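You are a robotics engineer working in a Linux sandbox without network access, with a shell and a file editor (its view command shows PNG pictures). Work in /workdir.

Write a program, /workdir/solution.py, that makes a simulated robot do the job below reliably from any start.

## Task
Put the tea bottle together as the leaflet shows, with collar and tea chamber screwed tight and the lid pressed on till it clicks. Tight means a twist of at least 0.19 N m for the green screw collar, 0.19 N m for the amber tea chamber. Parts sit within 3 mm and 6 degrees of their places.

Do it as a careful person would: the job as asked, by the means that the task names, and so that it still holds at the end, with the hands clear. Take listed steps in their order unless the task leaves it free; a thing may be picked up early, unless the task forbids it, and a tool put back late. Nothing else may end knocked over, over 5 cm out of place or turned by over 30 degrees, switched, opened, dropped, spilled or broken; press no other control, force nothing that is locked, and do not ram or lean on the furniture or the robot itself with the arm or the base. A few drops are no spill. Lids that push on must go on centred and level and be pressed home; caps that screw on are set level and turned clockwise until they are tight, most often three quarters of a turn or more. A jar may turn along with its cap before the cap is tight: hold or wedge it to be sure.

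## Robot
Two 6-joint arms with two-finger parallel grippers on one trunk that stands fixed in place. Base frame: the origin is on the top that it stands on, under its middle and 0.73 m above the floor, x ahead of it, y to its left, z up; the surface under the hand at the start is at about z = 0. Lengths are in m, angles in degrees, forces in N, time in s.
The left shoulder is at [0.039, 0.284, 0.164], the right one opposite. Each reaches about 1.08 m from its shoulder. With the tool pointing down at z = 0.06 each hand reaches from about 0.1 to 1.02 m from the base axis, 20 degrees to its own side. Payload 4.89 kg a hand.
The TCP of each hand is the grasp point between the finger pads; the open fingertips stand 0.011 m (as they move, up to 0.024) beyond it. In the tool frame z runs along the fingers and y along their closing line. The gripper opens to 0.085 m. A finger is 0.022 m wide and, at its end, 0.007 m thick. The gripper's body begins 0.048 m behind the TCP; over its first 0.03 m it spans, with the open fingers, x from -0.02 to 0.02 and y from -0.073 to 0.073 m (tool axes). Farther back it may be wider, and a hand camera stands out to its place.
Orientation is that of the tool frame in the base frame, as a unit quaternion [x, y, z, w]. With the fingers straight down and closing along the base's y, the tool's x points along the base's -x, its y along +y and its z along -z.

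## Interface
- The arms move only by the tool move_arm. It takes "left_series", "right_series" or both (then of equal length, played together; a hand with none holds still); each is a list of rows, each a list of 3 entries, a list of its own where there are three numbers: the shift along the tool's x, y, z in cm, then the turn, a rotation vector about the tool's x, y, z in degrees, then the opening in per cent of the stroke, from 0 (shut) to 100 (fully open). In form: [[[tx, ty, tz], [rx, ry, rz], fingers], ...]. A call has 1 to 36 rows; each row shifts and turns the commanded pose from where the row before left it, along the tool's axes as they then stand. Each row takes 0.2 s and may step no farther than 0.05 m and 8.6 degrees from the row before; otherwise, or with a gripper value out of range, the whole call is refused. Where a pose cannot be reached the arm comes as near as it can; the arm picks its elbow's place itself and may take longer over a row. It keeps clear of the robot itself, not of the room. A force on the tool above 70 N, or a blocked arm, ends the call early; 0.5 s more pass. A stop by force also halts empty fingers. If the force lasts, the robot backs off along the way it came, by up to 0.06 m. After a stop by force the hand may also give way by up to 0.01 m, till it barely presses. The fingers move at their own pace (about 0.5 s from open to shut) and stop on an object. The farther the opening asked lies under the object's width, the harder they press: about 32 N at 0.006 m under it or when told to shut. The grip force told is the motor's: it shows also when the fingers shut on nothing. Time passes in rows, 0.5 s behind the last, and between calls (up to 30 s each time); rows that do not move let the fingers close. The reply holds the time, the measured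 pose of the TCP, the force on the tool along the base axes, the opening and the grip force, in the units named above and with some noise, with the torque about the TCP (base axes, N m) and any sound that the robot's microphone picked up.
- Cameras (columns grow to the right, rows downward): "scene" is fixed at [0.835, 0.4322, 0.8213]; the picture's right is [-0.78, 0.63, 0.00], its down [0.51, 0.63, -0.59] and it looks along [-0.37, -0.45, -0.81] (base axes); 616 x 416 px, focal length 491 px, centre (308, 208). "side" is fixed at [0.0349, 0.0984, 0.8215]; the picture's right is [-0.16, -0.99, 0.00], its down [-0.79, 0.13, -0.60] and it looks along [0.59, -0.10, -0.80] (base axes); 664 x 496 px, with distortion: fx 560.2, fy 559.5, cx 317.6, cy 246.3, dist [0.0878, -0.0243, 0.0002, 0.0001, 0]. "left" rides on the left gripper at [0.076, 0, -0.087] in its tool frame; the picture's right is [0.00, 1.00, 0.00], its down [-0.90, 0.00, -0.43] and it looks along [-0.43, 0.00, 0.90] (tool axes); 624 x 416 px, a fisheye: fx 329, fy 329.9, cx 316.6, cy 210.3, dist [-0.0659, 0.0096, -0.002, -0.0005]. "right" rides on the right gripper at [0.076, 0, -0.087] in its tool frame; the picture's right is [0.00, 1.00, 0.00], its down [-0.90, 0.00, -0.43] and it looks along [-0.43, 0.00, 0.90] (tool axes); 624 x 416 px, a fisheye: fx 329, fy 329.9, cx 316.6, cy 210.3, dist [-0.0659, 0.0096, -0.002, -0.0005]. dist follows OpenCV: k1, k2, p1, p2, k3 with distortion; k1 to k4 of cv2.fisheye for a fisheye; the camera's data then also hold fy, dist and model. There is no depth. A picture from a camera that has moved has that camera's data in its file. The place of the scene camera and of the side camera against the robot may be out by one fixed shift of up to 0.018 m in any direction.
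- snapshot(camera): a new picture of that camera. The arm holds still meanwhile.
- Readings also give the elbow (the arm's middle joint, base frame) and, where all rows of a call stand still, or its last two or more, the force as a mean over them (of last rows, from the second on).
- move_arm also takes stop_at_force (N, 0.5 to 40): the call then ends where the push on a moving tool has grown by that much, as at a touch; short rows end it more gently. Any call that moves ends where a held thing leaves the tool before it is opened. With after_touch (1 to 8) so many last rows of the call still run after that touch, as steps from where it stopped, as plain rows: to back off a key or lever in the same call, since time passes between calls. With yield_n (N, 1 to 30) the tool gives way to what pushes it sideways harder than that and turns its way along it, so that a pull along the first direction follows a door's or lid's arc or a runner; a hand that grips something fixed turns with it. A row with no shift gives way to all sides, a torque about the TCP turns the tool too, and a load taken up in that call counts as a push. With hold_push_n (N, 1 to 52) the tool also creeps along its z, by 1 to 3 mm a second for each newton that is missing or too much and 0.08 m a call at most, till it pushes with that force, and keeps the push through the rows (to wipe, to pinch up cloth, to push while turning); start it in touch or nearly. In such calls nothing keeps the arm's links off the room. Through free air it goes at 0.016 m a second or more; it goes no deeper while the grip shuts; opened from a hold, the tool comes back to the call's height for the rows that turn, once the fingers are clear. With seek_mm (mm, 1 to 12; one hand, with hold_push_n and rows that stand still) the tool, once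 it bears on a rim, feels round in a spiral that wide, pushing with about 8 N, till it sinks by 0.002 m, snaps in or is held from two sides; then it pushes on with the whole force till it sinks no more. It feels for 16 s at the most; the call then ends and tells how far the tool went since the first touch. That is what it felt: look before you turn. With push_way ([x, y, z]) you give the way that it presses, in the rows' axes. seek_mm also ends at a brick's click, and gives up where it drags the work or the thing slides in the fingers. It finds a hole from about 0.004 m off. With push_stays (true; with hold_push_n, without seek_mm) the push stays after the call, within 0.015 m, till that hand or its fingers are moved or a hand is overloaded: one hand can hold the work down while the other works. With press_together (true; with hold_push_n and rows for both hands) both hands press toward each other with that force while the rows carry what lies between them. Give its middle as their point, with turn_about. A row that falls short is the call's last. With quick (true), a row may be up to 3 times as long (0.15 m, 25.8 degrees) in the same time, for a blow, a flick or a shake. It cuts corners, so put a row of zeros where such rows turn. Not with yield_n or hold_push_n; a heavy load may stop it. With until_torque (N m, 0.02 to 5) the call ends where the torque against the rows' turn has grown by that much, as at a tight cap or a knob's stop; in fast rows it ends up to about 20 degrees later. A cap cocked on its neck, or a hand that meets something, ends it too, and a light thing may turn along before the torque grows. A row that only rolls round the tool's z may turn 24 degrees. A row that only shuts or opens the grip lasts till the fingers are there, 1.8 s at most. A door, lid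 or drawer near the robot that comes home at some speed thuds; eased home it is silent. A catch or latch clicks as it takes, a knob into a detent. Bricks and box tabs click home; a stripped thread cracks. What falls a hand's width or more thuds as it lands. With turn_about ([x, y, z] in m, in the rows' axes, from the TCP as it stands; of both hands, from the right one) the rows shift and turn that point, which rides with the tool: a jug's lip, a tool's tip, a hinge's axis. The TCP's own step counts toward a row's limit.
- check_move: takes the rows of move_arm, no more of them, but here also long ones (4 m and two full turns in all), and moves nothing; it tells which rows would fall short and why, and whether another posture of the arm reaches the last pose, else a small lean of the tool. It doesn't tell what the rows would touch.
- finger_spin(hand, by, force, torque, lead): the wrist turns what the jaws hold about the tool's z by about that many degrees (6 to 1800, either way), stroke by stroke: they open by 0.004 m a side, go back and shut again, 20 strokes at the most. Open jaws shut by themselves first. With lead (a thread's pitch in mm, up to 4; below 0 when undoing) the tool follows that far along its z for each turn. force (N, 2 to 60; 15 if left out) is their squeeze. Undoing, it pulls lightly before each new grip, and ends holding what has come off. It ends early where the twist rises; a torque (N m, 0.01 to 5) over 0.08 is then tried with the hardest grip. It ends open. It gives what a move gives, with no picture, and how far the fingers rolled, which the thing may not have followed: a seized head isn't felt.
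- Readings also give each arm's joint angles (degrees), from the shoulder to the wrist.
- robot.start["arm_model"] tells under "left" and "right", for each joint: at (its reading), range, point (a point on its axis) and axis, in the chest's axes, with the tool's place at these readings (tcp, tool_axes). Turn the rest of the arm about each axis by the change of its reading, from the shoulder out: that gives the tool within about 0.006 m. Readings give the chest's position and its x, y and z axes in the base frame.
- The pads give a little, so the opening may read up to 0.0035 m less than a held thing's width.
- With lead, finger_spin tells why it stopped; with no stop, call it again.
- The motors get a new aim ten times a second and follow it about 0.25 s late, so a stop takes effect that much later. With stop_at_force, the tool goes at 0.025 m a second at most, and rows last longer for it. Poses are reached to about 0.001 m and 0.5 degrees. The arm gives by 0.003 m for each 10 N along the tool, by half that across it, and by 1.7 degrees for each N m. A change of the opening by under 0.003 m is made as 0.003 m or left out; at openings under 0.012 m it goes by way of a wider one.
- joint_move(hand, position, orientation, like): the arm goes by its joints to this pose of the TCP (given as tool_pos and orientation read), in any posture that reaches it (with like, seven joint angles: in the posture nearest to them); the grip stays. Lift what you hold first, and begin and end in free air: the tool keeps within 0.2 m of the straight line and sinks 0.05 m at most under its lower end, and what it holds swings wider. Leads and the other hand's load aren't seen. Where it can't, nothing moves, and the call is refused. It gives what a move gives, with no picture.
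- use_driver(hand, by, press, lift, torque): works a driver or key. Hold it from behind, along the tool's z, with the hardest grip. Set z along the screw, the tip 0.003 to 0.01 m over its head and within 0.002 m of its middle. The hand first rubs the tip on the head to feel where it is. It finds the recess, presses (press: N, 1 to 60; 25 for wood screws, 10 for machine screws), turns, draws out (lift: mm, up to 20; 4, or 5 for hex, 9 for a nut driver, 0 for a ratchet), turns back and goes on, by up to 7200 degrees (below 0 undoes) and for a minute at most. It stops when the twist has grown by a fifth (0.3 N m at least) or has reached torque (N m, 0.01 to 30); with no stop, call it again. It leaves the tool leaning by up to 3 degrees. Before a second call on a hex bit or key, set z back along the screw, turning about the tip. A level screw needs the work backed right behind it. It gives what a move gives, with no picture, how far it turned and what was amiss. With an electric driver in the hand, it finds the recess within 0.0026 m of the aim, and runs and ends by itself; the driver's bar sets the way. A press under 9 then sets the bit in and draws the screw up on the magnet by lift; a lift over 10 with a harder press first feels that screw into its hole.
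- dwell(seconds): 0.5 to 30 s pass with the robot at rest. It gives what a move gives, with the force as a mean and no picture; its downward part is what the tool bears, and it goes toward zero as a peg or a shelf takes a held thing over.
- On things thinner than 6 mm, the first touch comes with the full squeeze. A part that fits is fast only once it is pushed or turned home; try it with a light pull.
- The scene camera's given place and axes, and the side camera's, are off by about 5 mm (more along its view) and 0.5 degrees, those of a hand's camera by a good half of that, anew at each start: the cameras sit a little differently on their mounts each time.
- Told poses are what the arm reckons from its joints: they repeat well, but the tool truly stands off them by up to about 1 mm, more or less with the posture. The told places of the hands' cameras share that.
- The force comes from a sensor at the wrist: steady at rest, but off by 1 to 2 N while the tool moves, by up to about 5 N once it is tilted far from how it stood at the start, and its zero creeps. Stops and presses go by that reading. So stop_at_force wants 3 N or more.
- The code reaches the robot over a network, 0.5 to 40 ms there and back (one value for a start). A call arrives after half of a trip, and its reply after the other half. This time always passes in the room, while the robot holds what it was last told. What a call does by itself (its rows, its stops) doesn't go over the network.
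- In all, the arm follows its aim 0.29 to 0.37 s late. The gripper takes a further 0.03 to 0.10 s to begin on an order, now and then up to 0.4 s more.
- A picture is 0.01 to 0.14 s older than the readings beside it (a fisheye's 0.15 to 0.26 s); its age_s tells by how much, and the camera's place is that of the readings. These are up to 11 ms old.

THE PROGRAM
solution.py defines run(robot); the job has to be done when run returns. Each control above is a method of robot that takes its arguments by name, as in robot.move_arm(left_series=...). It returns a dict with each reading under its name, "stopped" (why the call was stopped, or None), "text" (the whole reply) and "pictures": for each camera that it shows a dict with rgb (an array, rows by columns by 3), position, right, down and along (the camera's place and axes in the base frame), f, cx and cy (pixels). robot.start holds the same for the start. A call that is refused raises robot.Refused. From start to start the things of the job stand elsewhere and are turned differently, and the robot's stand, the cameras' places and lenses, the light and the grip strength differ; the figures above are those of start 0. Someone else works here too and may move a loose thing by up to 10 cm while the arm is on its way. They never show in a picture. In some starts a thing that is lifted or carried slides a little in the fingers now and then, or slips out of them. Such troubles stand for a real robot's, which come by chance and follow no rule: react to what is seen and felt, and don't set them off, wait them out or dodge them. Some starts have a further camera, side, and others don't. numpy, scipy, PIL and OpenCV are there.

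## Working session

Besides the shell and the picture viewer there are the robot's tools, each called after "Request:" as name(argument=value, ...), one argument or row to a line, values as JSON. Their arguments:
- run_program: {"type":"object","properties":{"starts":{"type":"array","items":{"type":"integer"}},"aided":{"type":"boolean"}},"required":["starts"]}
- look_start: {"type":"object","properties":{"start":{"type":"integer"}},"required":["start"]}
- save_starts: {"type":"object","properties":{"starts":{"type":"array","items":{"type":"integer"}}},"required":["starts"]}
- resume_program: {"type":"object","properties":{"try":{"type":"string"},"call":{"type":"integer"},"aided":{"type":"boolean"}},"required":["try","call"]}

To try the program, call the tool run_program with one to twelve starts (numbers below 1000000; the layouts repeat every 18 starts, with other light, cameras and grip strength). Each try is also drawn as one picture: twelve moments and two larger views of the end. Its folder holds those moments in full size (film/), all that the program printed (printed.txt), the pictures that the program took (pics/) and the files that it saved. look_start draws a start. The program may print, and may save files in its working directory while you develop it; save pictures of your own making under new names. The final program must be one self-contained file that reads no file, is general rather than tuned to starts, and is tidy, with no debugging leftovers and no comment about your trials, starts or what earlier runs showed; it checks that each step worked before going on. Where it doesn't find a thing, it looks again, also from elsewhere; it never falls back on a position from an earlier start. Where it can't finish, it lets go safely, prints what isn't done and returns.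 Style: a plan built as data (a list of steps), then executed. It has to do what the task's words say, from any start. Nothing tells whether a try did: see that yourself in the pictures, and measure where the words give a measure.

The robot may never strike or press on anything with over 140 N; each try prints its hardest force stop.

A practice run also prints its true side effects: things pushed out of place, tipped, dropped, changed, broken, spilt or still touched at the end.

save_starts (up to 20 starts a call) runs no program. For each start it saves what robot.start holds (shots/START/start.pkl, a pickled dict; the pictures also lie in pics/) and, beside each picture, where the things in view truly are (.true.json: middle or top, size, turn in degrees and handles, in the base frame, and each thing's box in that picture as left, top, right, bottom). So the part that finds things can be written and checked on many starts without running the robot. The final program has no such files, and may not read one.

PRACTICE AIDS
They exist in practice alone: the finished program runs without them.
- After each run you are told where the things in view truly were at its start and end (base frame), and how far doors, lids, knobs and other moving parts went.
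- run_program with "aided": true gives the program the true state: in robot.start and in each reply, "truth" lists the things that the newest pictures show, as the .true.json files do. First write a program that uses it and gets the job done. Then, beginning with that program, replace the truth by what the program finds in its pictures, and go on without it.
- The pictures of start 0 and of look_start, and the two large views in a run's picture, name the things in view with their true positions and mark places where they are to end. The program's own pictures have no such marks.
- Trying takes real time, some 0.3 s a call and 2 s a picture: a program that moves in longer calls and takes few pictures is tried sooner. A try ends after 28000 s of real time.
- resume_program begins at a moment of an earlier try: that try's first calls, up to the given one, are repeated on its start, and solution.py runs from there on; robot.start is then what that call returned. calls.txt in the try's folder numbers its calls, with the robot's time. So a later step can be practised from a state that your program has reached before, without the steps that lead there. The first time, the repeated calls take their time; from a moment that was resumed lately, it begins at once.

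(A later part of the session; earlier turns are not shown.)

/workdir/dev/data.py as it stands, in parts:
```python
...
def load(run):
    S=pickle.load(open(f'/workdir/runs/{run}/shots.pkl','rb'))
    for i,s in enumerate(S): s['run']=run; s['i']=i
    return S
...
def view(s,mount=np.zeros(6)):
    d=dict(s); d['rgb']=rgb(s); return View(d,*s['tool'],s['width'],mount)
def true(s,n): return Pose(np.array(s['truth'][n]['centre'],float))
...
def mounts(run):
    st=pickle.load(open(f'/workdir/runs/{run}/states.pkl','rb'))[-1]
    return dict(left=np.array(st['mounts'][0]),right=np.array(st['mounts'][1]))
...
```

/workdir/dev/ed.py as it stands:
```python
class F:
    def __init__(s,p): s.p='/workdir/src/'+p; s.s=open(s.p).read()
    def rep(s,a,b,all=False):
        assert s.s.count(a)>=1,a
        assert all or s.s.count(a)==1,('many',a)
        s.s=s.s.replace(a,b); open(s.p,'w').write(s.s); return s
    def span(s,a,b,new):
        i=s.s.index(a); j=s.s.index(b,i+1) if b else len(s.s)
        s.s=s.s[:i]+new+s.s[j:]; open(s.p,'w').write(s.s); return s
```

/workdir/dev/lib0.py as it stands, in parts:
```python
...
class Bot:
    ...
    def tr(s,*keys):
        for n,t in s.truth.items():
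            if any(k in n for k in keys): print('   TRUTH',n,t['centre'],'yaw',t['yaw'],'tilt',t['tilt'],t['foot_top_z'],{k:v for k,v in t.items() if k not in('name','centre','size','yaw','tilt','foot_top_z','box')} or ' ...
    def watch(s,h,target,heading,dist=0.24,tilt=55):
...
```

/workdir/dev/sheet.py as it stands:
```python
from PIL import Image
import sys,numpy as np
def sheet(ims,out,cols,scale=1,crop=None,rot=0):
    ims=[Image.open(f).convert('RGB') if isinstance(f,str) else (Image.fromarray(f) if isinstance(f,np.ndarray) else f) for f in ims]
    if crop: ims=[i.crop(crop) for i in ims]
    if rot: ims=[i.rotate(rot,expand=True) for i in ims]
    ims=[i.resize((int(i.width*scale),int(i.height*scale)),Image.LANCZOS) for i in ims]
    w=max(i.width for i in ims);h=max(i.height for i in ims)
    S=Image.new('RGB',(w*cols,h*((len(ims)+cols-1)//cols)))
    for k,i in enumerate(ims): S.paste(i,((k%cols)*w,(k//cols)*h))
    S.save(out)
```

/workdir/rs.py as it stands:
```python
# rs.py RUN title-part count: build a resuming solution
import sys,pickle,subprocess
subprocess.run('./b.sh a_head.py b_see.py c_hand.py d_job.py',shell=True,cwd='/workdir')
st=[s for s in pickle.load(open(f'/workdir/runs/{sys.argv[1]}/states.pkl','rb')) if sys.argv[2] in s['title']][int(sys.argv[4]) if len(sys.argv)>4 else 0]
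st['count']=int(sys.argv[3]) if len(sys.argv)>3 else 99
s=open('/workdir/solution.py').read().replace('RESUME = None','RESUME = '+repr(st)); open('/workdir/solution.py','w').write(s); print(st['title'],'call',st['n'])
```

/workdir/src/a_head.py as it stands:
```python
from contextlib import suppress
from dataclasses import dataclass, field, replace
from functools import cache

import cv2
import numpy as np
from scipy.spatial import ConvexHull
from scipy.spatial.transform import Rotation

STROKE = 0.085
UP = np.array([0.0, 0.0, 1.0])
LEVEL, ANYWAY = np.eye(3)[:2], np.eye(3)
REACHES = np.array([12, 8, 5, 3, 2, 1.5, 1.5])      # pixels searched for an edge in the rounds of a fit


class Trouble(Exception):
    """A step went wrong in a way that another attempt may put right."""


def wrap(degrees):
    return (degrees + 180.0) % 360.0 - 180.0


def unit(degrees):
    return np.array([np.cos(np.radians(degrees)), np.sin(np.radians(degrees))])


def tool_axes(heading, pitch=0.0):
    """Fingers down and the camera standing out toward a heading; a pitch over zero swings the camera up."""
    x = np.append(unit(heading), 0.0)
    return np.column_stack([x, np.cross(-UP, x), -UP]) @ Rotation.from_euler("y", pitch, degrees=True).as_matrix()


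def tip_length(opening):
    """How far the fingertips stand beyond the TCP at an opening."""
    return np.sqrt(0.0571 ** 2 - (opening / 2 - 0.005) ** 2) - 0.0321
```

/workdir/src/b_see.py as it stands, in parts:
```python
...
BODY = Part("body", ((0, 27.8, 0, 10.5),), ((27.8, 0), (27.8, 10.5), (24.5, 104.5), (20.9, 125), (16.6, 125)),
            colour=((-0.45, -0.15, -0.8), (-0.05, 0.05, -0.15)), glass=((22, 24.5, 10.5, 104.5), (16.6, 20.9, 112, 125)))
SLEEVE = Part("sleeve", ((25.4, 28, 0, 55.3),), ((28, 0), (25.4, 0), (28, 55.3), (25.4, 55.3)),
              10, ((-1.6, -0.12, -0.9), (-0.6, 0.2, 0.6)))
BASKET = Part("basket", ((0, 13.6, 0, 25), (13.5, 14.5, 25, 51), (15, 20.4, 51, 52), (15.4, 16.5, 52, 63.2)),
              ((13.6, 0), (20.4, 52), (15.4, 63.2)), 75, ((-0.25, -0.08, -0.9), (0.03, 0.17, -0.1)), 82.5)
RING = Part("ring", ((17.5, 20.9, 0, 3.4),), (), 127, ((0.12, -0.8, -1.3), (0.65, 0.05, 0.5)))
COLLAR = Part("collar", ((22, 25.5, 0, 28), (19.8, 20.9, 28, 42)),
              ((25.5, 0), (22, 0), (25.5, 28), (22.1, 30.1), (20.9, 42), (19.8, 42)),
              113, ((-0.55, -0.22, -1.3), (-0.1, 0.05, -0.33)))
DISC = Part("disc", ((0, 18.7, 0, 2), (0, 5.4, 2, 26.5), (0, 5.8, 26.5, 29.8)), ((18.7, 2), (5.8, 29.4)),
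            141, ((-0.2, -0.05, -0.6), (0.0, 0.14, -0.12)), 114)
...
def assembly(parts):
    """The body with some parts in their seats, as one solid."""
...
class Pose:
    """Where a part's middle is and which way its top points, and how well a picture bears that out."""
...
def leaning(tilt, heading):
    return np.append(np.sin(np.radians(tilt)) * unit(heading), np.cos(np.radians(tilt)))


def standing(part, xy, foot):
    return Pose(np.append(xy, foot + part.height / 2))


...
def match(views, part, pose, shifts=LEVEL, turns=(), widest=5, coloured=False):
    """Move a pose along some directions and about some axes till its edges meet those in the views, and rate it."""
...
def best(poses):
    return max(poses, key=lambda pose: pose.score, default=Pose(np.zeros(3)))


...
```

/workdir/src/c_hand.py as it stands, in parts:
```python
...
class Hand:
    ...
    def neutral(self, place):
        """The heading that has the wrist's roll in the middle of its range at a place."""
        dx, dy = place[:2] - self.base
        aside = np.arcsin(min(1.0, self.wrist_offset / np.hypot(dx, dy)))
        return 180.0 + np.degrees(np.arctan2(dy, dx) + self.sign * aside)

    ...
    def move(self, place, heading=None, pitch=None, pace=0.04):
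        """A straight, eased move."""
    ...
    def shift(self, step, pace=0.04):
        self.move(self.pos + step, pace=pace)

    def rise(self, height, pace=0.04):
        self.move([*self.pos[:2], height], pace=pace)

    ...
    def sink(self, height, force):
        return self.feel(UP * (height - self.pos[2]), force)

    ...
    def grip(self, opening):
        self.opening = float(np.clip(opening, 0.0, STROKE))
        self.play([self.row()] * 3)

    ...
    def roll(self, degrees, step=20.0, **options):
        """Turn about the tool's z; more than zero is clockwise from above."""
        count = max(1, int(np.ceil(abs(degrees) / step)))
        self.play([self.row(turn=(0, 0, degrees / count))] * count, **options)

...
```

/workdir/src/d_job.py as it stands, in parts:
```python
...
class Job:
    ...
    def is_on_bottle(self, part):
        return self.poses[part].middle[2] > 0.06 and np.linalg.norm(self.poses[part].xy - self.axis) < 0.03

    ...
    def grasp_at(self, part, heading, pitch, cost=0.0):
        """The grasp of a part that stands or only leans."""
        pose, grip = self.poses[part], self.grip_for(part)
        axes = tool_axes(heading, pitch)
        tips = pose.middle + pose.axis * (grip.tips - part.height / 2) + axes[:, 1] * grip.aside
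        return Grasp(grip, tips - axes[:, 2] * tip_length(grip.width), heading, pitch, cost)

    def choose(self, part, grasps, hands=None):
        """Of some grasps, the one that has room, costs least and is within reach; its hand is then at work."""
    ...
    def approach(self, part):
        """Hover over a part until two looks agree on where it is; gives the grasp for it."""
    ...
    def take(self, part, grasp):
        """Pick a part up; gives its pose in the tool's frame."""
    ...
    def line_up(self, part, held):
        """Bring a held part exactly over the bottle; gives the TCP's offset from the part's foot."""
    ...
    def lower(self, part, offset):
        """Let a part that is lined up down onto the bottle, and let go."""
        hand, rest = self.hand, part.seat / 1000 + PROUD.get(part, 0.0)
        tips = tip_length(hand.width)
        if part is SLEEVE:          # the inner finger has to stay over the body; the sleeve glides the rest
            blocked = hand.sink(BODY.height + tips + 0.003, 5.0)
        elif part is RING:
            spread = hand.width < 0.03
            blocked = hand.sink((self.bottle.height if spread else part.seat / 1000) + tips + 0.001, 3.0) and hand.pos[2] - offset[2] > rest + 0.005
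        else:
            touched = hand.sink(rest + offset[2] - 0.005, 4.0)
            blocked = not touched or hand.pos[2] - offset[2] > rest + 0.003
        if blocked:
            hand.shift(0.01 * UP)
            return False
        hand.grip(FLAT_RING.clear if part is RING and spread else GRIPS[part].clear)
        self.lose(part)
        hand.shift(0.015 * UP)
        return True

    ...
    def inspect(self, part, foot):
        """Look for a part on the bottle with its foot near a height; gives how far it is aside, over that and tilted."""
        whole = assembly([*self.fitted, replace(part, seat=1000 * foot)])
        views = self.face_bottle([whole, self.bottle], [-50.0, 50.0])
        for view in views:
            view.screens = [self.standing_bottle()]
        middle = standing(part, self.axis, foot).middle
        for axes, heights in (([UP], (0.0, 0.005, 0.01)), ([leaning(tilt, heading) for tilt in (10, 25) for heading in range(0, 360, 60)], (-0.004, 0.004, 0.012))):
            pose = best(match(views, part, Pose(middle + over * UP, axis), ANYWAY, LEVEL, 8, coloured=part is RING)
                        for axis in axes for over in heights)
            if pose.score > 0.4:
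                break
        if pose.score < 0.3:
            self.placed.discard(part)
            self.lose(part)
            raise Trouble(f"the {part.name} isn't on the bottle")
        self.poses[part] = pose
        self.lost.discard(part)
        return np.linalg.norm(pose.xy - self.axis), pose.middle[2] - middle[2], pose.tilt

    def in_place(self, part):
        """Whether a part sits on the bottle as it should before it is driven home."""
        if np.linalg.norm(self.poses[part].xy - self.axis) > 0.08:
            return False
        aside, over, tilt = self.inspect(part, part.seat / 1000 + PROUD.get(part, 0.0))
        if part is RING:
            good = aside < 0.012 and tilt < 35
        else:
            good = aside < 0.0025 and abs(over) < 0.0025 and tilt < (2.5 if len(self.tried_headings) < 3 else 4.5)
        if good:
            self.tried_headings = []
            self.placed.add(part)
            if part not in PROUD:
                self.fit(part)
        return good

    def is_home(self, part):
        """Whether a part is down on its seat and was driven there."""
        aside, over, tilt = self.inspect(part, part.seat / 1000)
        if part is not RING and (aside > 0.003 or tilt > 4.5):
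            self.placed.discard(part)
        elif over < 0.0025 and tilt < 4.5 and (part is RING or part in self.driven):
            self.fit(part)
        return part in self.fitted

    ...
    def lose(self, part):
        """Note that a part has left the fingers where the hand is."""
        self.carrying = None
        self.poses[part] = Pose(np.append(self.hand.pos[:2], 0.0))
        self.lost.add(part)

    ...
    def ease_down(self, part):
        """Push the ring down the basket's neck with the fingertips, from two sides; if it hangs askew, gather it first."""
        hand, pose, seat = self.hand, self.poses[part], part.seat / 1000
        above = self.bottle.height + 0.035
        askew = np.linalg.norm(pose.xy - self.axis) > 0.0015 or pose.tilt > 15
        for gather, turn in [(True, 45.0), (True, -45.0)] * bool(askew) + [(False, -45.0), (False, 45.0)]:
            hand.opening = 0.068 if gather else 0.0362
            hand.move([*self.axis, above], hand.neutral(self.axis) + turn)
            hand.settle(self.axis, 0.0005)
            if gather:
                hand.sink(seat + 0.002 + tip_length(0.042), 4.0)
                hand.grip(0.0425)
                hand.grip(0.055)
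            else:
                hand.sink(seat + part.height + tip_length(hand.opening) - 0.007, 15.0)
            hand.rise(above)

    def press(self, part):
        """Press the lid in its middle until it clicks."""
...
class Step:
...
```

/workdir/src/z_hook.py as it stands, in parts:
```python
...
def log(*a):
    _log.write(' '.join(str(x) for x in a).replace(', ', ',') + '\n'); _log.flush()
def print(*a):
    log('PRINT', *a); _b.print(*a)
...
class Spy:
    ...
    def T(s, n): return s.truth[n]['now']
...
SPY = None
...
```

View /workdir/v/a.png

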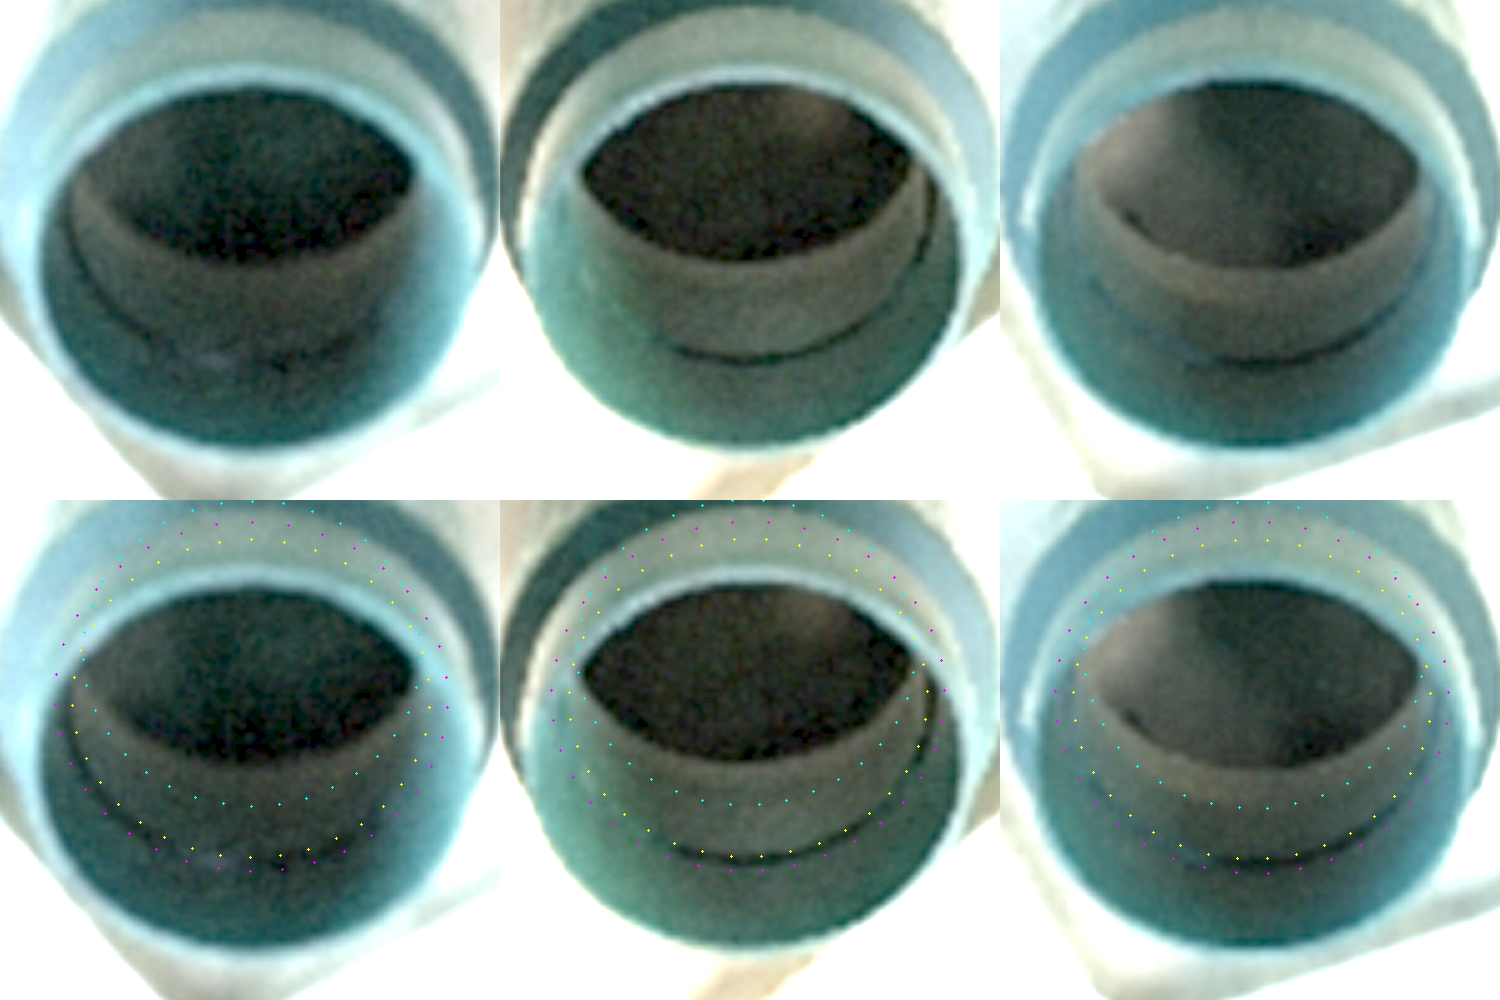

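```bash
cd /workdir/dev && cat > e1.py <<'E'
from ed import F
f=F('d_job.py')
f.rep("blocked = not touched or hand.pos[2] - offset[2] > rest + 0.003","blocked = not touched or hand.pos[2] - offset[2] > rest + (0.007 if part is DISC else 0.0047)")
f.rep("good = aside < 0.0025 and abs(over) < 0.0025 and tilt < (2.5 if len(self.tried_headings) < 3 else 4.5)","good = aside < 0.003 and abs(over) < 0.0045 and tilt < (4.5 if part is DISC else 6.0)")
f.rep("elif over < 0.0025 and tilt < 4.5 and (part is RING or part in self.driven):","elif over < 0.0045 and tilt < 7.0 and (part is RING or part in self.driven):")
f.rep("return self.poses[part].middle[2] > 0.06 and np.linalg.norm(self.poses[part].xy - self.axis) < 0.03","return np.linalg.norm(self.poses[part].xy - self.axis) < 0.025")
f.rep("""        for axes, heights in (([UP], (0.0, 0.005, 0.01)), ([leaning(tilt, heading) for tilt in (10, 25) for heading in range(0, 360, 60)], (-0.004, 0.004, 0.012))):
            pose = best(match(views, part, Pose(middle + over * UP, axis), ANYWAY, LEVEL, 8, coloured=part is RING)
                        for axis in axes for over in heights)
            if pose.score > 0.4:
                break
""","""        askew = [leaning(tilt, heading) for tilt in (10, 25) for heading in range(0, 360, 60)]
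        heights = (0.0,) if part is DISC else (0.0, 0.005, 0.01)
        for axes, heights in (([UP], heights), (askew, (-0.004, 0.004, 0.012))):
            pose = best(match(views, part, Pose(middle + over * UP, axis), ANYWAY, LEVEL, 8, coloured=part is RING)
                        for axis in axes for over in heights)
            if pose.score > (0.4 if part is RING else 0.33):
                break
""")
f.rep("""            hand.rise(above)

    def press""","""            with suppress(Trouble):     # fingers wedged in the ring feel its going as a slip
                hand.rise(above)
            hand.rise(above)

    def press""")
E
python3 e1.py; cd ..; cat > src/x8.py <<'E'

def disc_test(self, part):
    import itertools
    for k, how in enumerate('CABCBACBCABC'):
        hand = self.hand
        held = self.take(part, self.choose(part, [self.grasp_at(part, 30 * k, 0.0)], [hand]) if k else self.approach(part))
        hand = self.hand
        offset = self.line_up(part, held)
        kin = -(hand.rot @ (held.middle - held.axis * part.height / 2))[2]
        if how in 'AB': hand.sink(0.141 + offset[2] - 0.005, 4.0)
        if how == 'B': hand.shift(0.001 * UP)
        if how == 'C': hand.sink(0.141 + kin + 0.0012, 4.0)
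        z = hand.pos[2] - kin
        t0 = SPY.T('disc')['tilt']
        hand.grip(0.03); t1 = SPY.T('disc')['tilt']
        hand.shift(0.015 * UP); t2 = SPY.T('disc')['tilt']
        ts = []
        for d in (0.0015, -0.0015):
            hand.opening = 0.066
            hand.move([*self.axis, 0.2], hand.neutral(self.axis) + (40 if d > 0 else -40), 0.0)
            hand.move([*(self.axis + d * hand.rot[:2, 1]), 0.155])
            hand.grip(0.043); hand.roll(24.0, 12.0); hand.roll(-24.0, 12.0); hand.grip(0.066)
            self.poses[BODY] = standing(BODY, hand.pos[:2], 0.0)
            hand.rise(0.2); ts.append(SPY.T('disc')['tilt'])
        log('RESULT', how, 'z %.1f' % (z * 1000), t0, t1, t2, ts)
        self.lose(part); self.inspect(part, 0.141)
Job.disc_test = disc_test
PLAN = [Step("lay the disc in the collar", "disc_test", DISC)]
E
sed -i "s#subprocess.run('./b.sh a_head.py b_see.py c_hand.py d_job.py'#subprocess.run('./b.sh a_head.py b_see.py c_hand.py d_job.py '+__import__('os').environ.get('X','')#" rs.py; X=x8.py python3 rs.py 028_start4 "lay the disc" 1; grep -n "^ *35[0-9]\|^ *34[0-9]" runs/028_start4/calls.txt | cut -c1-100 | head -20; sed -n '/===== put disc/,+3p' runs/028_start4/log.txt | head -5; head -3 runs/028_start4/calls.txt | cut -c1-200
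```

```text
lay the disc in the collar call 347
340:340 460.9 s move_arm
341:341 465.0 s move_arm
342:342 465.9 s move_arm
343:343 466.9 s dwell
344:344 466.9 s snapshot
345:345 470.8 s move_arm
346:346 471.8 s dwell
347:347 471.8 s snapshot
348:348 472.1 s check_move
349:349 472.9 s move_arm
350:350 475.5 s move_arm
351:351 477.4 s move_arm
352:352 478.4 s dwell
353:353 478.4 s snapshot
354:354 479.3 s move_arm
355:355 480.3 s dwell
356:356 480.3 s snapshot
357:357 481.2 s move_arm
358:358 482.5 s move_arm
359:359 484.0 s move_arm
===== put disc
-- approach disc
     > choose disc left h165 p0 room 15.0 at [494. 187.  49.]
#349 t473 L n1 | 424.3 -73.6 205.2 h191 l0.4 F[-0.3,0.5,-1.0] T0.02 c55.0 w54.8 g0.0 
===== put disc
1 1.5 s move_arm
2 2.4 s move_arm
3 3.2 s move_arm
```

Request:
resume_program(
  try="028_start4",
  call=346,
  aided=true,
)

```text
start 4: the program ran to its end; ended at 1432 s after 746 calls; force stops 0; side effects: none; picture: runs/029_start4/film.png
truly, at the start (base frame, m): tea bottle body middle [0.44, -0.064, 0.063], turned 115.0 degrees; teal grip sleeve middle [0.423, -0.289, 0.034], turned 91.0 degrees; steel strainer basket middle [0.421, -0.213, 0.038], turned 91.0 degrees; orange seal ring middle [0.521, -0.211, 0.021], turned 91.0 degrees; steel sieve disc middle [0.495, 0.188, 0.022], turned 94.0 degrees; green screw collar middle [0.5, 0.112, 0.028], turned 94.0 degrees; amber tea chamber middle [0.4, 0.106, 0.037], turned 94.0 degrees; tea bottle lid middle [0.395, 0.182, 0.015], turned 94.0 degrees; cream tea bottle tray middle [0.448, 0.147, 0.007], turned 94.0 degrees; grey tea bottle tray middle [0.472, -0.25, 0.012], turned 91.0 degrees; tea bottle leaflet middle [0.176, -0.099, 0.133], turned 96.0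 degrees
truly, at the end (base frame, m): tea bottle body middle [0.406, -0.062, 0.063], turned 92.0 degrees; teal grip sleeve middle [0.406, -0.062, 0.038], turned 57.0 degrees; steel strainer basket middle [0.406, -0.063, 0.107], turned 82.0 degrees; orange seal ring middle [0.407, -0.062, 0.129], turned 81.0 degrees; steel sieve disc middle [0.407, -0.063, 0.156], turned 25.0 degrees; green screw collar middle [0.406, -0.062, 0.134], turned 26.0 degrees; amber tea chamber middle [0.4, 0.106, 0.037], turned 94.0 degrees; tea bottle lid middle [0.395, 0.182, 0.015], turned 94.0 degrees; grey tea bottle tray middle [0.472, -0.25, 0.012], turned 91.0 degrees; cream tea bottle tray middle [0.448, 0.147, 0.007], turned 94.0 degrees; tea bottle leaflet middle [0.176, -0.099, 0.133], turned 96.0 degrees
lay the disc in the collar: the disc is out of reach
lay the disc in the collar: the disc is out of reach
lay the disc in the collar: the disc is out of reach
lay the disc in the collar: the disc is out of reach
lay the disc in the collar: the disc is out of reach
lay the disc in the collar: the disc is out of reach
not done: lay the disc in the collar
```

```bash
cd /workdir; grep 'RESULT\|> inspect\|> line_up' runs/029_start4/log.txt | sed 's/  */ /g' | cut -c1-130
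```

```text
 > line_up disc [ 1.4 -1.4 33.7]
RESULT C z 154.7 2 2 2 [3,3]
 > inspect disc [444.7 -70.7 156.5] tilt 3.5 sc 0.36 ERR [ 0.7 -0.7 0.5] ttilt 3 | 1.0 0.6
 > line_up disc [ 0.5 -0.4 41.9]
RESULT A z 146.4 1 1 1 [1,1]
 > inspect disc [441.8 -68. 156.3] tilt 1.0 sc 0.39 ERR [ 0.8 -1. 0.3] ttilt 1 | 0.7 0.4
 > line_up disc [-0.4 0.2 41.6]
RESULT B z 142.1 1 2 2 [8,8]
 > inspect disc [440.2 -64.2 156.8] tilt 7.0 sc 0.37 ERR [ 0.2 -1.2 0.8] ttilt 8 | 0.5 0.9
 > line_up disc [-1.3 1.6 46.4]
RESULT C z 143.8 5 1 1 [1,1]
 > inspect disc [439.4 -66.2 156.6] tilt 0.6 sc 0.36 ERR [ 0.4 -1.2 0.6] ttilt 1 | 0.7 0.7
 > line_up disc [ 0.8 -0.2 42.3]
RESULT B z 143.2 1 3 5 [7,7]
 > inspect disc [436.6 -63.2 156.8] tilt 6.7 sc 0.37 ERR [-0.4 -0.2 0.8] ttilt 7 | 0.4 0.9
 > line_up disc [ 0.2 -0.1 42.2]
RESULT A z 144.0 1 3 4 [5,5]
 > inspect disc [434.2 -63.3 156.9] tilt 4.2 sc 0.37 ERR [ 0.2 -0.3 0.9] ttilt 5 | 0.7 1.0
 > line_up disc [-0.7 1.1 41. ]
RESULT C z 142.4 1 3 3 [3,3]
 > inspect disc [432. -63.3 156.3] tilt 2.5 sc 0.37 ERR [ 0. -1.3 0.3] ttilt 3 | 0.7 0.4
 > line_up disc [-1.3 1.3 38.8]
RESULT B z 141.9 2 2 3 [2,2]
 > inspect disc [428.3 -61.3 157. ] tilt 2.8 sc 0.36 ERR [ 0.3 -1.3 1. ] ttilt 2 | 0.6 1.1
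 > line_up disc [-1.2 1. 41.1]
RESULT C z 142.5 1 4 5 [4,4]
 > inspect disc [428.1 -60.3 157.3] tilt 2.4 sc 0.38 ERR [ 0.1 -1.3 1.3] ttilt 4 | 0.8 1.4
 > line_up disc [-0.3 -0.1 42.4]
RESULT A z 144.6 1 5 5 [6,7]
 > inspect disc [426.6 -58.6 156.5] tilt 6.0 sc 0.39 ERR [ 0.6 -0.6 0.5] ttilt 7 | 0.3 0.6
 > line_up disc [-2.5 1.8 41.7]
RESULT B z 142.6 1 3 3 [2,2]
 > inspect disc [424. -58.2 156.4] tilt 1.7 sc 0.37 ERR [ 1. -1.2 0.4] ttilt 2 | 0.7 0.5
 > line_up disc [ 0.7 -0.4 42.2]
RESULT C z 142.1 1 3 3 [4,6]
 > inspect disc [418.6 -57.1 155.3] tilt 5.6 sc 0.48 ERR [-0.4 -0.1 -0.7] ttilt 6 | 0.6 -0.6
 > line_up disc [-0.1 -0.9 42.7]
RESULT C z 141.7 0 3 3 [3,2]
 > inspect disc [414. -57.9 155.3] tilt 1.5 sc 0.48 ERR [ 0. 0.1 -0.7] ttilt 2 | 0.4 -0.6
 > line_up disc [ 1. 0.4 41.9]
RESULT C z 142.5 1 1 1 [2,2]
 > inspect disc [410.7 -59.3 155.8] tilt 2.5 sc 0.48 ERR [-0.3 -0.3 -0.2] ttilt 2 | 0.6 -0.1
 > line_up disc [-0.5 -0.4 42.1]
RESULT C z 142.0 1 2 2 [2,2]
 > inspect disc [409.4 -60.7 155.4] tilt 1.4 sc 0.46 ERR [-0.6 0.3 -0.6] ttilt 2 | 0.5 -0.5
 > line_up disc [ 1. -0.5 42.1]
RESULT C z 142.7 1 3 3 [3,2]
 > inspect disc [406.6 -62.8 155.6] tilt 2.9 sc 0.47 ERR [-0.4 0.2 -0.4] ttilt 2 | 1.0 -0.3
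```

```bash
cd /workdir/dev && cat > t1.py <<'E'
from data import *
M=mounts('028_start4'); S=load('029_start4')
S=[s for s in S if s['tag']=='inspect disc' and s['width']>0.08]
bottle=assembly([BODY,SLEEVE,BASKET,RING,COLLAR])
for a,b in zip(S[::2],S[1::2]):
    vs=[view(s,M[s['cam']]) for s in (a,b)]
    c=match(vs,COLLAR,true(a,'collar'),ANYWAY,widest=5)
    for v in vs: v.screens=[(bottle,standing(bottle,c.xy,0.0))]
    d=best(match(vs,DISC,Pose(np.append(c.xy,0.156),ax),ANYWAY,LEVEL,5) for ax in [UP]+[leaning(5,h) for h in (0,90,180,270)])
    plate=d.middle-d.axis*0.014; o=(plate[:2]-c.xy)*1000; u=unit(d.lean)
    T=a['truth']
    print('true',T['disc']['tilt'],'tilt %.1f lean %4.0f'%(d.tilt,d.lean),'plate off along %.1f across %.1f'%(o@u,o@[-u[1],u[0]]),o,'z %.1f'%(1000*(plate[2]-c.middle[2])+134),'yaws',T['disc']['yaw'],T['collar']['yaw'],T['disc']['foot_top_z'],T['disc']['size'], np.subtract(T['disc']['centre'],T['collar']['centre'])*1000)
E
python3 t1.py
```

```text
true 3 tilt 3.8 lean  147 plate off along -1.8 across 0.2 [ 1.4  -1.15] z 141.7 yaws 55.0 30.0 [0.139, 0.172] [0.037, 0.037, 0.031] [ 0.  0. 22.]
true 1 tilt 0.8 lean   79 plate off along -0.7 across -0.5 [ 0.39 -0.75] z 141.3 yaws 167.0 28.0 [0.14, 0.171] [0.037, 0.037, 0.031] [ 0.  0. 22.]
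true 8 tilt 7.3 lean   72 plate off along -1.2 across -0.2 [-0.23 -1.23] z 142.4 yaws -110.0 27.0 [0.138, 0.173] [0.037, 0.037, 0.031] [ 1.  1. 22.]
true 1 tilt 0.4 lean  162 plate off along -0.6 across 0.5 [ 0.44 -0.71] z 141.7 yaws -57.0 27.0 [0.14, 0.172] [0.037, 0.037, 0.031] [ 0.  0. 22.]
true 7 tilt 6.8 lean   67 plate off along -1.2 across -0.1 [-0.41 -1.15] z 141.5 yaws -40.0 27.0 [0.137, 0.174] [0.037, 0.037, 0.031] [ 1.  0. 22.]
true 5 tilt 4.2 lean   51 plate off along -0.9 across -0.7 [-0.07 -1.13] z 141.8 yaws -54.0 26.0 [0.138, 0.173] [0.037, 0.037, 0.031] [ 1.  0. 22.]
true 3 tilt 2.5 lean   60 plate off along -1.1 across -0.4 [-0.2  -1.14] z 141.5 yaws -88.0 26.0 [0.139, 0.173] [0.037, 0.037, 0.031] [ 0.  0. 22.]
true 2 tilt 2.2 lean  -37 plate off along -0.3 across -0.5 [-0.58 -0.22] z 142.0 yaws -160.0 26.0 [0.139, 0.172] [0.037, 0.037, 0.031] [ 0.  1. 22.]
true 4 tilt 2.5 lean    7 plate off along -0.7 across -0.8 [-0.56 -0.87] z 142.2 yaws 95.0 26.0 [0.138, 0.173] [0.037, 0.037, 0.031] [ 0.  0. 22.]
true 7 tilt 6.0 lean   78 plate off along -1.1 across -0.4 [ 0.15 -1.2 ] z 141.7 yaws -31.0 26.0 [0.137, 0.174] [0.037, 0.037, 0.031] [ 0.  0. 22.]
true 2 tilt 1.8 lean   72 plate off along -1.1 across -0.2 [-0.18 -1.11] z 142.0 yaws 169.0 25.0 [0.139, 0.172] [0.037, 0.037, 0.031] [-1.  0. 22.]
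true 6 tilt 5.4 lean  171 plate off along -0.8 across -0.1 [0.79 0.02] z 141.0 yaws 165.0 26.0 [0.138, 0.173] [0.037, 0.037, 0.031] [-1.  0. 22.]
true 2 tilt 1.4 lean -163 plate off along -0.4 across 0.3 [ 0.51 -0.18] z 141.5 yaws -154.0 26.0 [0.139, 0.172] [0.037, 0.037, 0.031] [ 0.  0. 22.]
true 2 tilt 2.5 lean  153 plate off along -1.0 across 0.4 [ 0.7  -0.76] z 141.7 yaws 176.0 26.0 [0.139, 0.172] [0.037, 0.037, 0.031] [ 0.  0. 22.]
true 2 tilt 2.4 lean  -64 plate off along -0.6 across 0.3 [0.06 0.67] z 140.7 yaws 114.0 25.0 [0.139, 0.172] [0.037, 0.037, 0.031] [ 0.  0. 22.]
true 2 tilt 3.1 lean   90 plate off along -1.4 across 0.0 [-0.03 -1.35] z 141.7 yaws 25.0 26.0 [0.139, 0.172] [0.037, 0.037, 0.031] [ 1. -1. 22.]
```

```bash
cd /workdir; ls shots/0 shots/0/pics; python3 -c "
import json,glob
f=sorted(glob.glob('/workdir/shots/0/pics/*scene.true.json'))[0]
d=json.load(open(f)); print(d.keys())
for k,v in d.items():
    if isinstance(v,list):
        for t in v: print(t)
    else: print(k,v)" | cut -c1-260
```

```text
shots/0:
pics
start.pkl

shots/0/pics:
000_left.json
000_left.png
000_left.true.json
000_right.json
000_right.png
000_right.true.json
000_scene.json
000_scene.png
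000_scene.true.json
000_side.json
000_side.png
000_side.true.json
dict_keys(['time_s', 'things'])
time_s 0.0
{'name': 'tea bottle body', 'centre': [0.488, -0.027, 0.063], 'size': [0.056, 0.056, 0.125], 'yaw': 101.0, 'tilt': 0, 'foot_top_z': [0.0, 0.125], 'box': [286, 171, 314, 230]}
{'name': 'teal grip sleeve', 'centre': [0.481, -0.234, 0.034], 'size': [0.056, 0.056, 0.055], 'yaw': 92.0, 'tilt': 0, 'foot_top_z': [0.007, 0.062], 'box': [229, 131, 257, 166]}
{'name': 'steel strainer basket', 'centre': [0.478, -0.158, 0.038], 'size': [0.041, 0.041, 0.063], 'yaw': 92.0, 'tilt': 0, 'foot_top_z': [0.007, 0.07], 'box': [255, 151, 274, 181]}
{'name': 'orange seal ring', 'centre': [0.578, -0.154, 0.021], 'size': [0.042, 0.042, 0.004], 'yaw': 92.0, 'tilt': 0, 'foot_top_z': [0.019, 0.023], 'box': [218, 189, 238, 205]}
{'name': 'steel sieve disc', 'centre': [0.548, 0.235, 0.022], 'size': [0.037, 0.037, 0.031], 'yaw': 94.0, 'tilt': 0, 'foot_top_z': [0.007, 0.038], 'box': [357, 319, 378, 339]}
{'name': 'green screw collar', 'centre': [0.553, 0.159, 0.028], 'size': [0.052, 0.052, 0.042], 'yaw': 94.0, 'tilt': 0, 'foot_top_z': [0.007, 0.049], 'box': [322, 279, 352, 313]}
{'name': 'amber tea chamber', 'centre': [0.453, 0.152, 0.037], 'size': [0.052, 0.052, 0.06], 'yaw': 94.0, 'tilt': 0, 'foot_top_z': [0.007, 0.067], 'box': [360, 240, 391, 279]}
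{'name': 'tea bottle lid', 'centre': [0.448, 0.228, 0.015], 'size': [0.054, 0.054, 0.016], 'yaw': 94.0, 'tilt': 0, 'foot_top_z': [0.007, 0.023], 'box': [389, 277, 420, 307]}
{'name': 'grey tea bottle tray', 'centre': [0.529, -0.194, 0.012], 'size': [0.16, 0.2, 0.023], 'yaw': 92.0, 'tilt': 0, 'foot_top_z': [0.0, 0.023], 'box': [180, 138, 294, 225]}
{'name': 'cream tea bottle tray', 'centre': [0.5, 0.194, 0.007], 'size': [0.16, 0.2, 0.014], 'yaw': 94.0, 'tilt': 0, 'foot_top_z': [0.0, 0.015], 'box': [303, 238, 438, 363]}
```

View /workdir/start0/pics/000_scene.png

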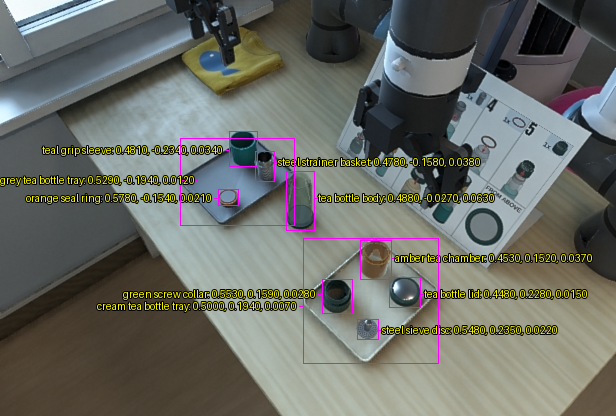

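```bash
cd /workdir; ls -la v pics | head -40; ls runs | tr '\n' ' '
```

```text
pics:
total 8
drwxr-xr-x  2 agent agent 4096 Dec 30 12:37 .
drwxr-xr-x 10 agent agent 4096 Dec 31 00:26 ..

v:
total 1548
drwxr-xr-x  2 agent agent   4096 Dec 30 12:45 .
drwxr-xr-x 10 agent agent   4096 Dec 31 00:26 ..
-rw-r--r--  1 agent agent 960847 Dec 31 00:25 a.png
-rw-r--r--  1 agent agent 611131 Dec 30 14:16 b.png
002_start0 002_start3 003_start0 003_start3 004_start0 005_start0 006_start0 007_start0 007_start1 007_start2 008_start0 008_start1 009_start6 010_start6 011_start6 012_start6 013_start6 014_start6 015_start3 016_start3 017_start0 018_start100 018_start101 018_start102 018_start103 018_start104 018_start105 018_start106 018_start107 019_start0 019_start3 020_start3 021_start0 021_start3 022_start0 022_start3 023_start3 024_start0 025_start0 025_start3 026_start0 026_start3 027_start1 027_start3 027_start7 028_start2 028_start3 028_start4 028_start5 028_start7 028_start8 029_start4 
```

```bash
cd /workdir; ls runs/002_start0/pics runs/002_start3/pics runs/003_start0/pics| grep png | tr '\n' ' '; head -c 1500 runs/002_start0/solution.py
```

```text
000_left.png 000_right.png 000_scene.png 000_side.png 003_right.png 000_left.png 000_right.png 000_scene.png 000_side.png 003_left.png 000_left.png 000_right.png 000_scene.png 000_side.png 003_right.png 008_right.png 012_right.png 018_left.png 023_left.png 028_left.png 033_left.png 037_left.png import numpy as np, cv2, pickle, time
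from scipy.spatial.transform import Rotation as Rot
np.set_printoptions(precision=4, suppress=True, linewidth=200)
def down(yaw):
    """tool pointing down, camera standing out toward heading yaw (deg)"""
    a=np.radians(yaw); x=np.array([np.cos(a),np.sin(a),0]); z=np.array([0,0,-1.])
    return np.column_stack([x,np.cross(z,x),z])
def aim(z,x):
    z=np.array(z,float); z/=np.linalg.norm(z); x=np.array(x,float); x=x-z*(x@z); x/=np.linalg.norm(x)
    return np.column_stack([x,np.cross(z,x),z])
class Bot:
    def __init__(s,robot):
        s.r=robot; s.last=robot.start; s.grip={'left':100,'right':100}; s.shots=[]; s.truth={}
        s.note(robot.start)
    def note(s,rep):
        s.last=rep
        for t in rep.get('truth') or []: s.truth[t['name']]=t
        return rep
    def T(s,key):
        return np.array([t for n,t in s.truth.items() if key in n][0]['centre'])
    def pose(s,h):
        return np.array(s.last[h+'_tool_pos']), Rot.from_quat(s.last[h+'_orientation']).as_matrix()
    def rows(s,h,p=None,R=None,g=None,step=0.04,turn=8):
        p0,R0=s.pose(h); p=p0 if p is None else np.array(p,float); R=R0 if R is None else R
        if g is not None: s.grip[h]=g
        rv=Rot.from_matrix(R0.T@R).as_rotvec()
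        n=max(1,int(np.ceil(np.linalg.norm(p-p0)/step)),int(np.ceil(np.degrees(np.linalg.norm(rv))/turn)))
        out=[]
        for i in range(n):
            Ri=R0@Rot.from_rotvec(rv*i/n).as_matrix()
            out.append([(R
```

```bash
cd /workdir; python3 -c "
import cv2
im=cv2.imread('runs/002_start0/pics/003_right.png'); cv2.imwrite('v/a.png',cv2.resize(im,None,fx=2.4,fy=2.4,interpolation=cv2.INTER_CUBIC))"
```

```text
(no output)
```

View /workdir/v/a.png

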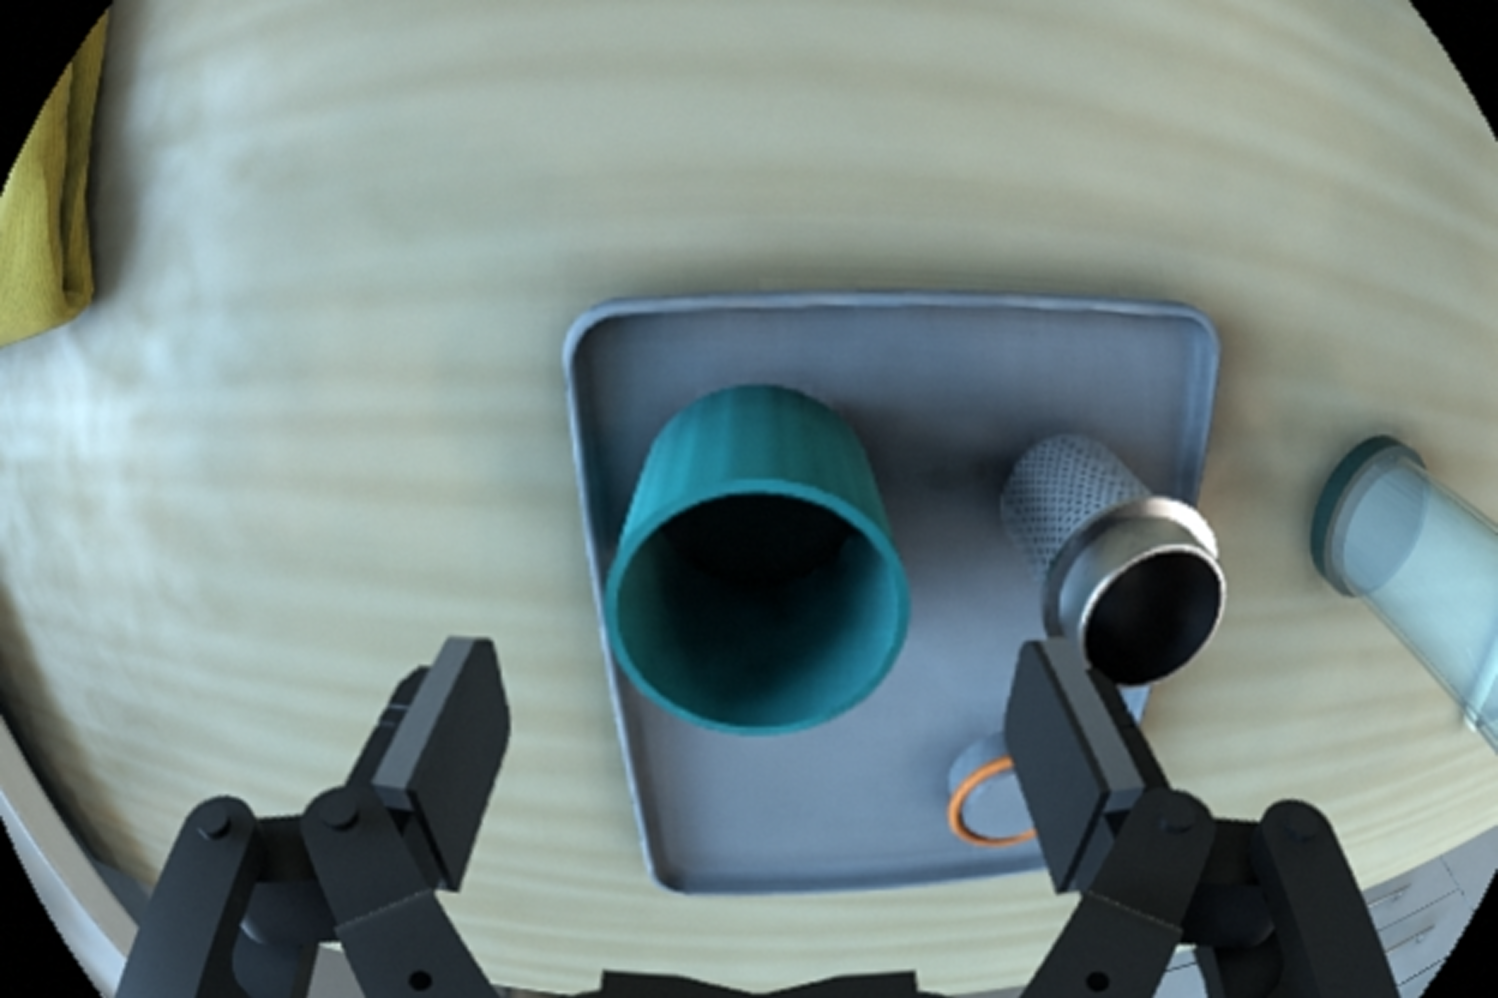

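```bash
cd /workdir; ls runs/004_start0/pics runs/003_start3/pics | grep png | tr '\n' ' '; python3 -c "
import cv2,glob,numpy as np
fs=sorted(glob.glob('runs/00[234]_start*/pics/*[1-9]*_*.png'))
fs=[f for f in fs if '/000' not in f][:30]
ims=[]
for i,f in enumerate(fs):
    im=cv2.resize(cv2.imread(f),(208,139)); cv2.putText(im,f[5:8]+f[14]+f[21:27],(2,12),0,0.45,(0,255,255),1); ims.append(im)
while len(ims)%6: ims.append(ims[0]*0)
cv2.imwrite('v/a.png',np.vstack([np.hstack(ims[i:i+6]) for i in range(0,len(ims),6)]))"
```

```text
000_left.png 000_right.png 000_scene.png 000_side.png 003_left.png 005_left.png 008_left.png 010_left.png 012_left.png 014_left.png 000_left.png 000_right.png 000_scene.png 000_side.png 003_left.png 008_right.png 010_right.png 013_left.png 014_right.png 017_left.png 020_left.png 022_left.png 024_left.png 025_right.png 030_right.png 032_right.png 035_left.png 036_right.png 038_left.png 041_left.png 043_left.png 044_right.png 
```

View /workdir/v/a.png

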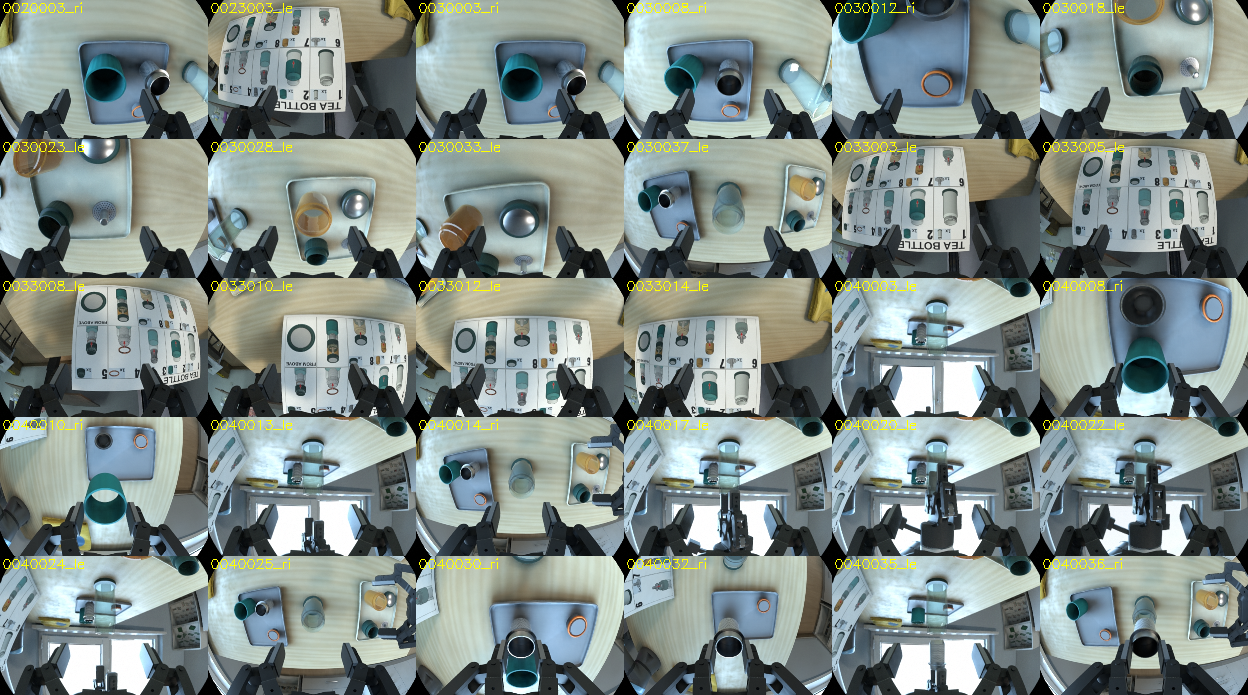

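```bash
cd /workdir; python3 -c "
import cv2
im=cv2.imread('runs/003_start3/pics/014_left.png')[::-1,::-1][20:320,240:624]; cv2.imwrite('v/a.png',cv2.resize(im,None,fx=3.4,fy=3.4,interpolation=cv2.INTER_CUBIC))"
```

```text
(no output)
```

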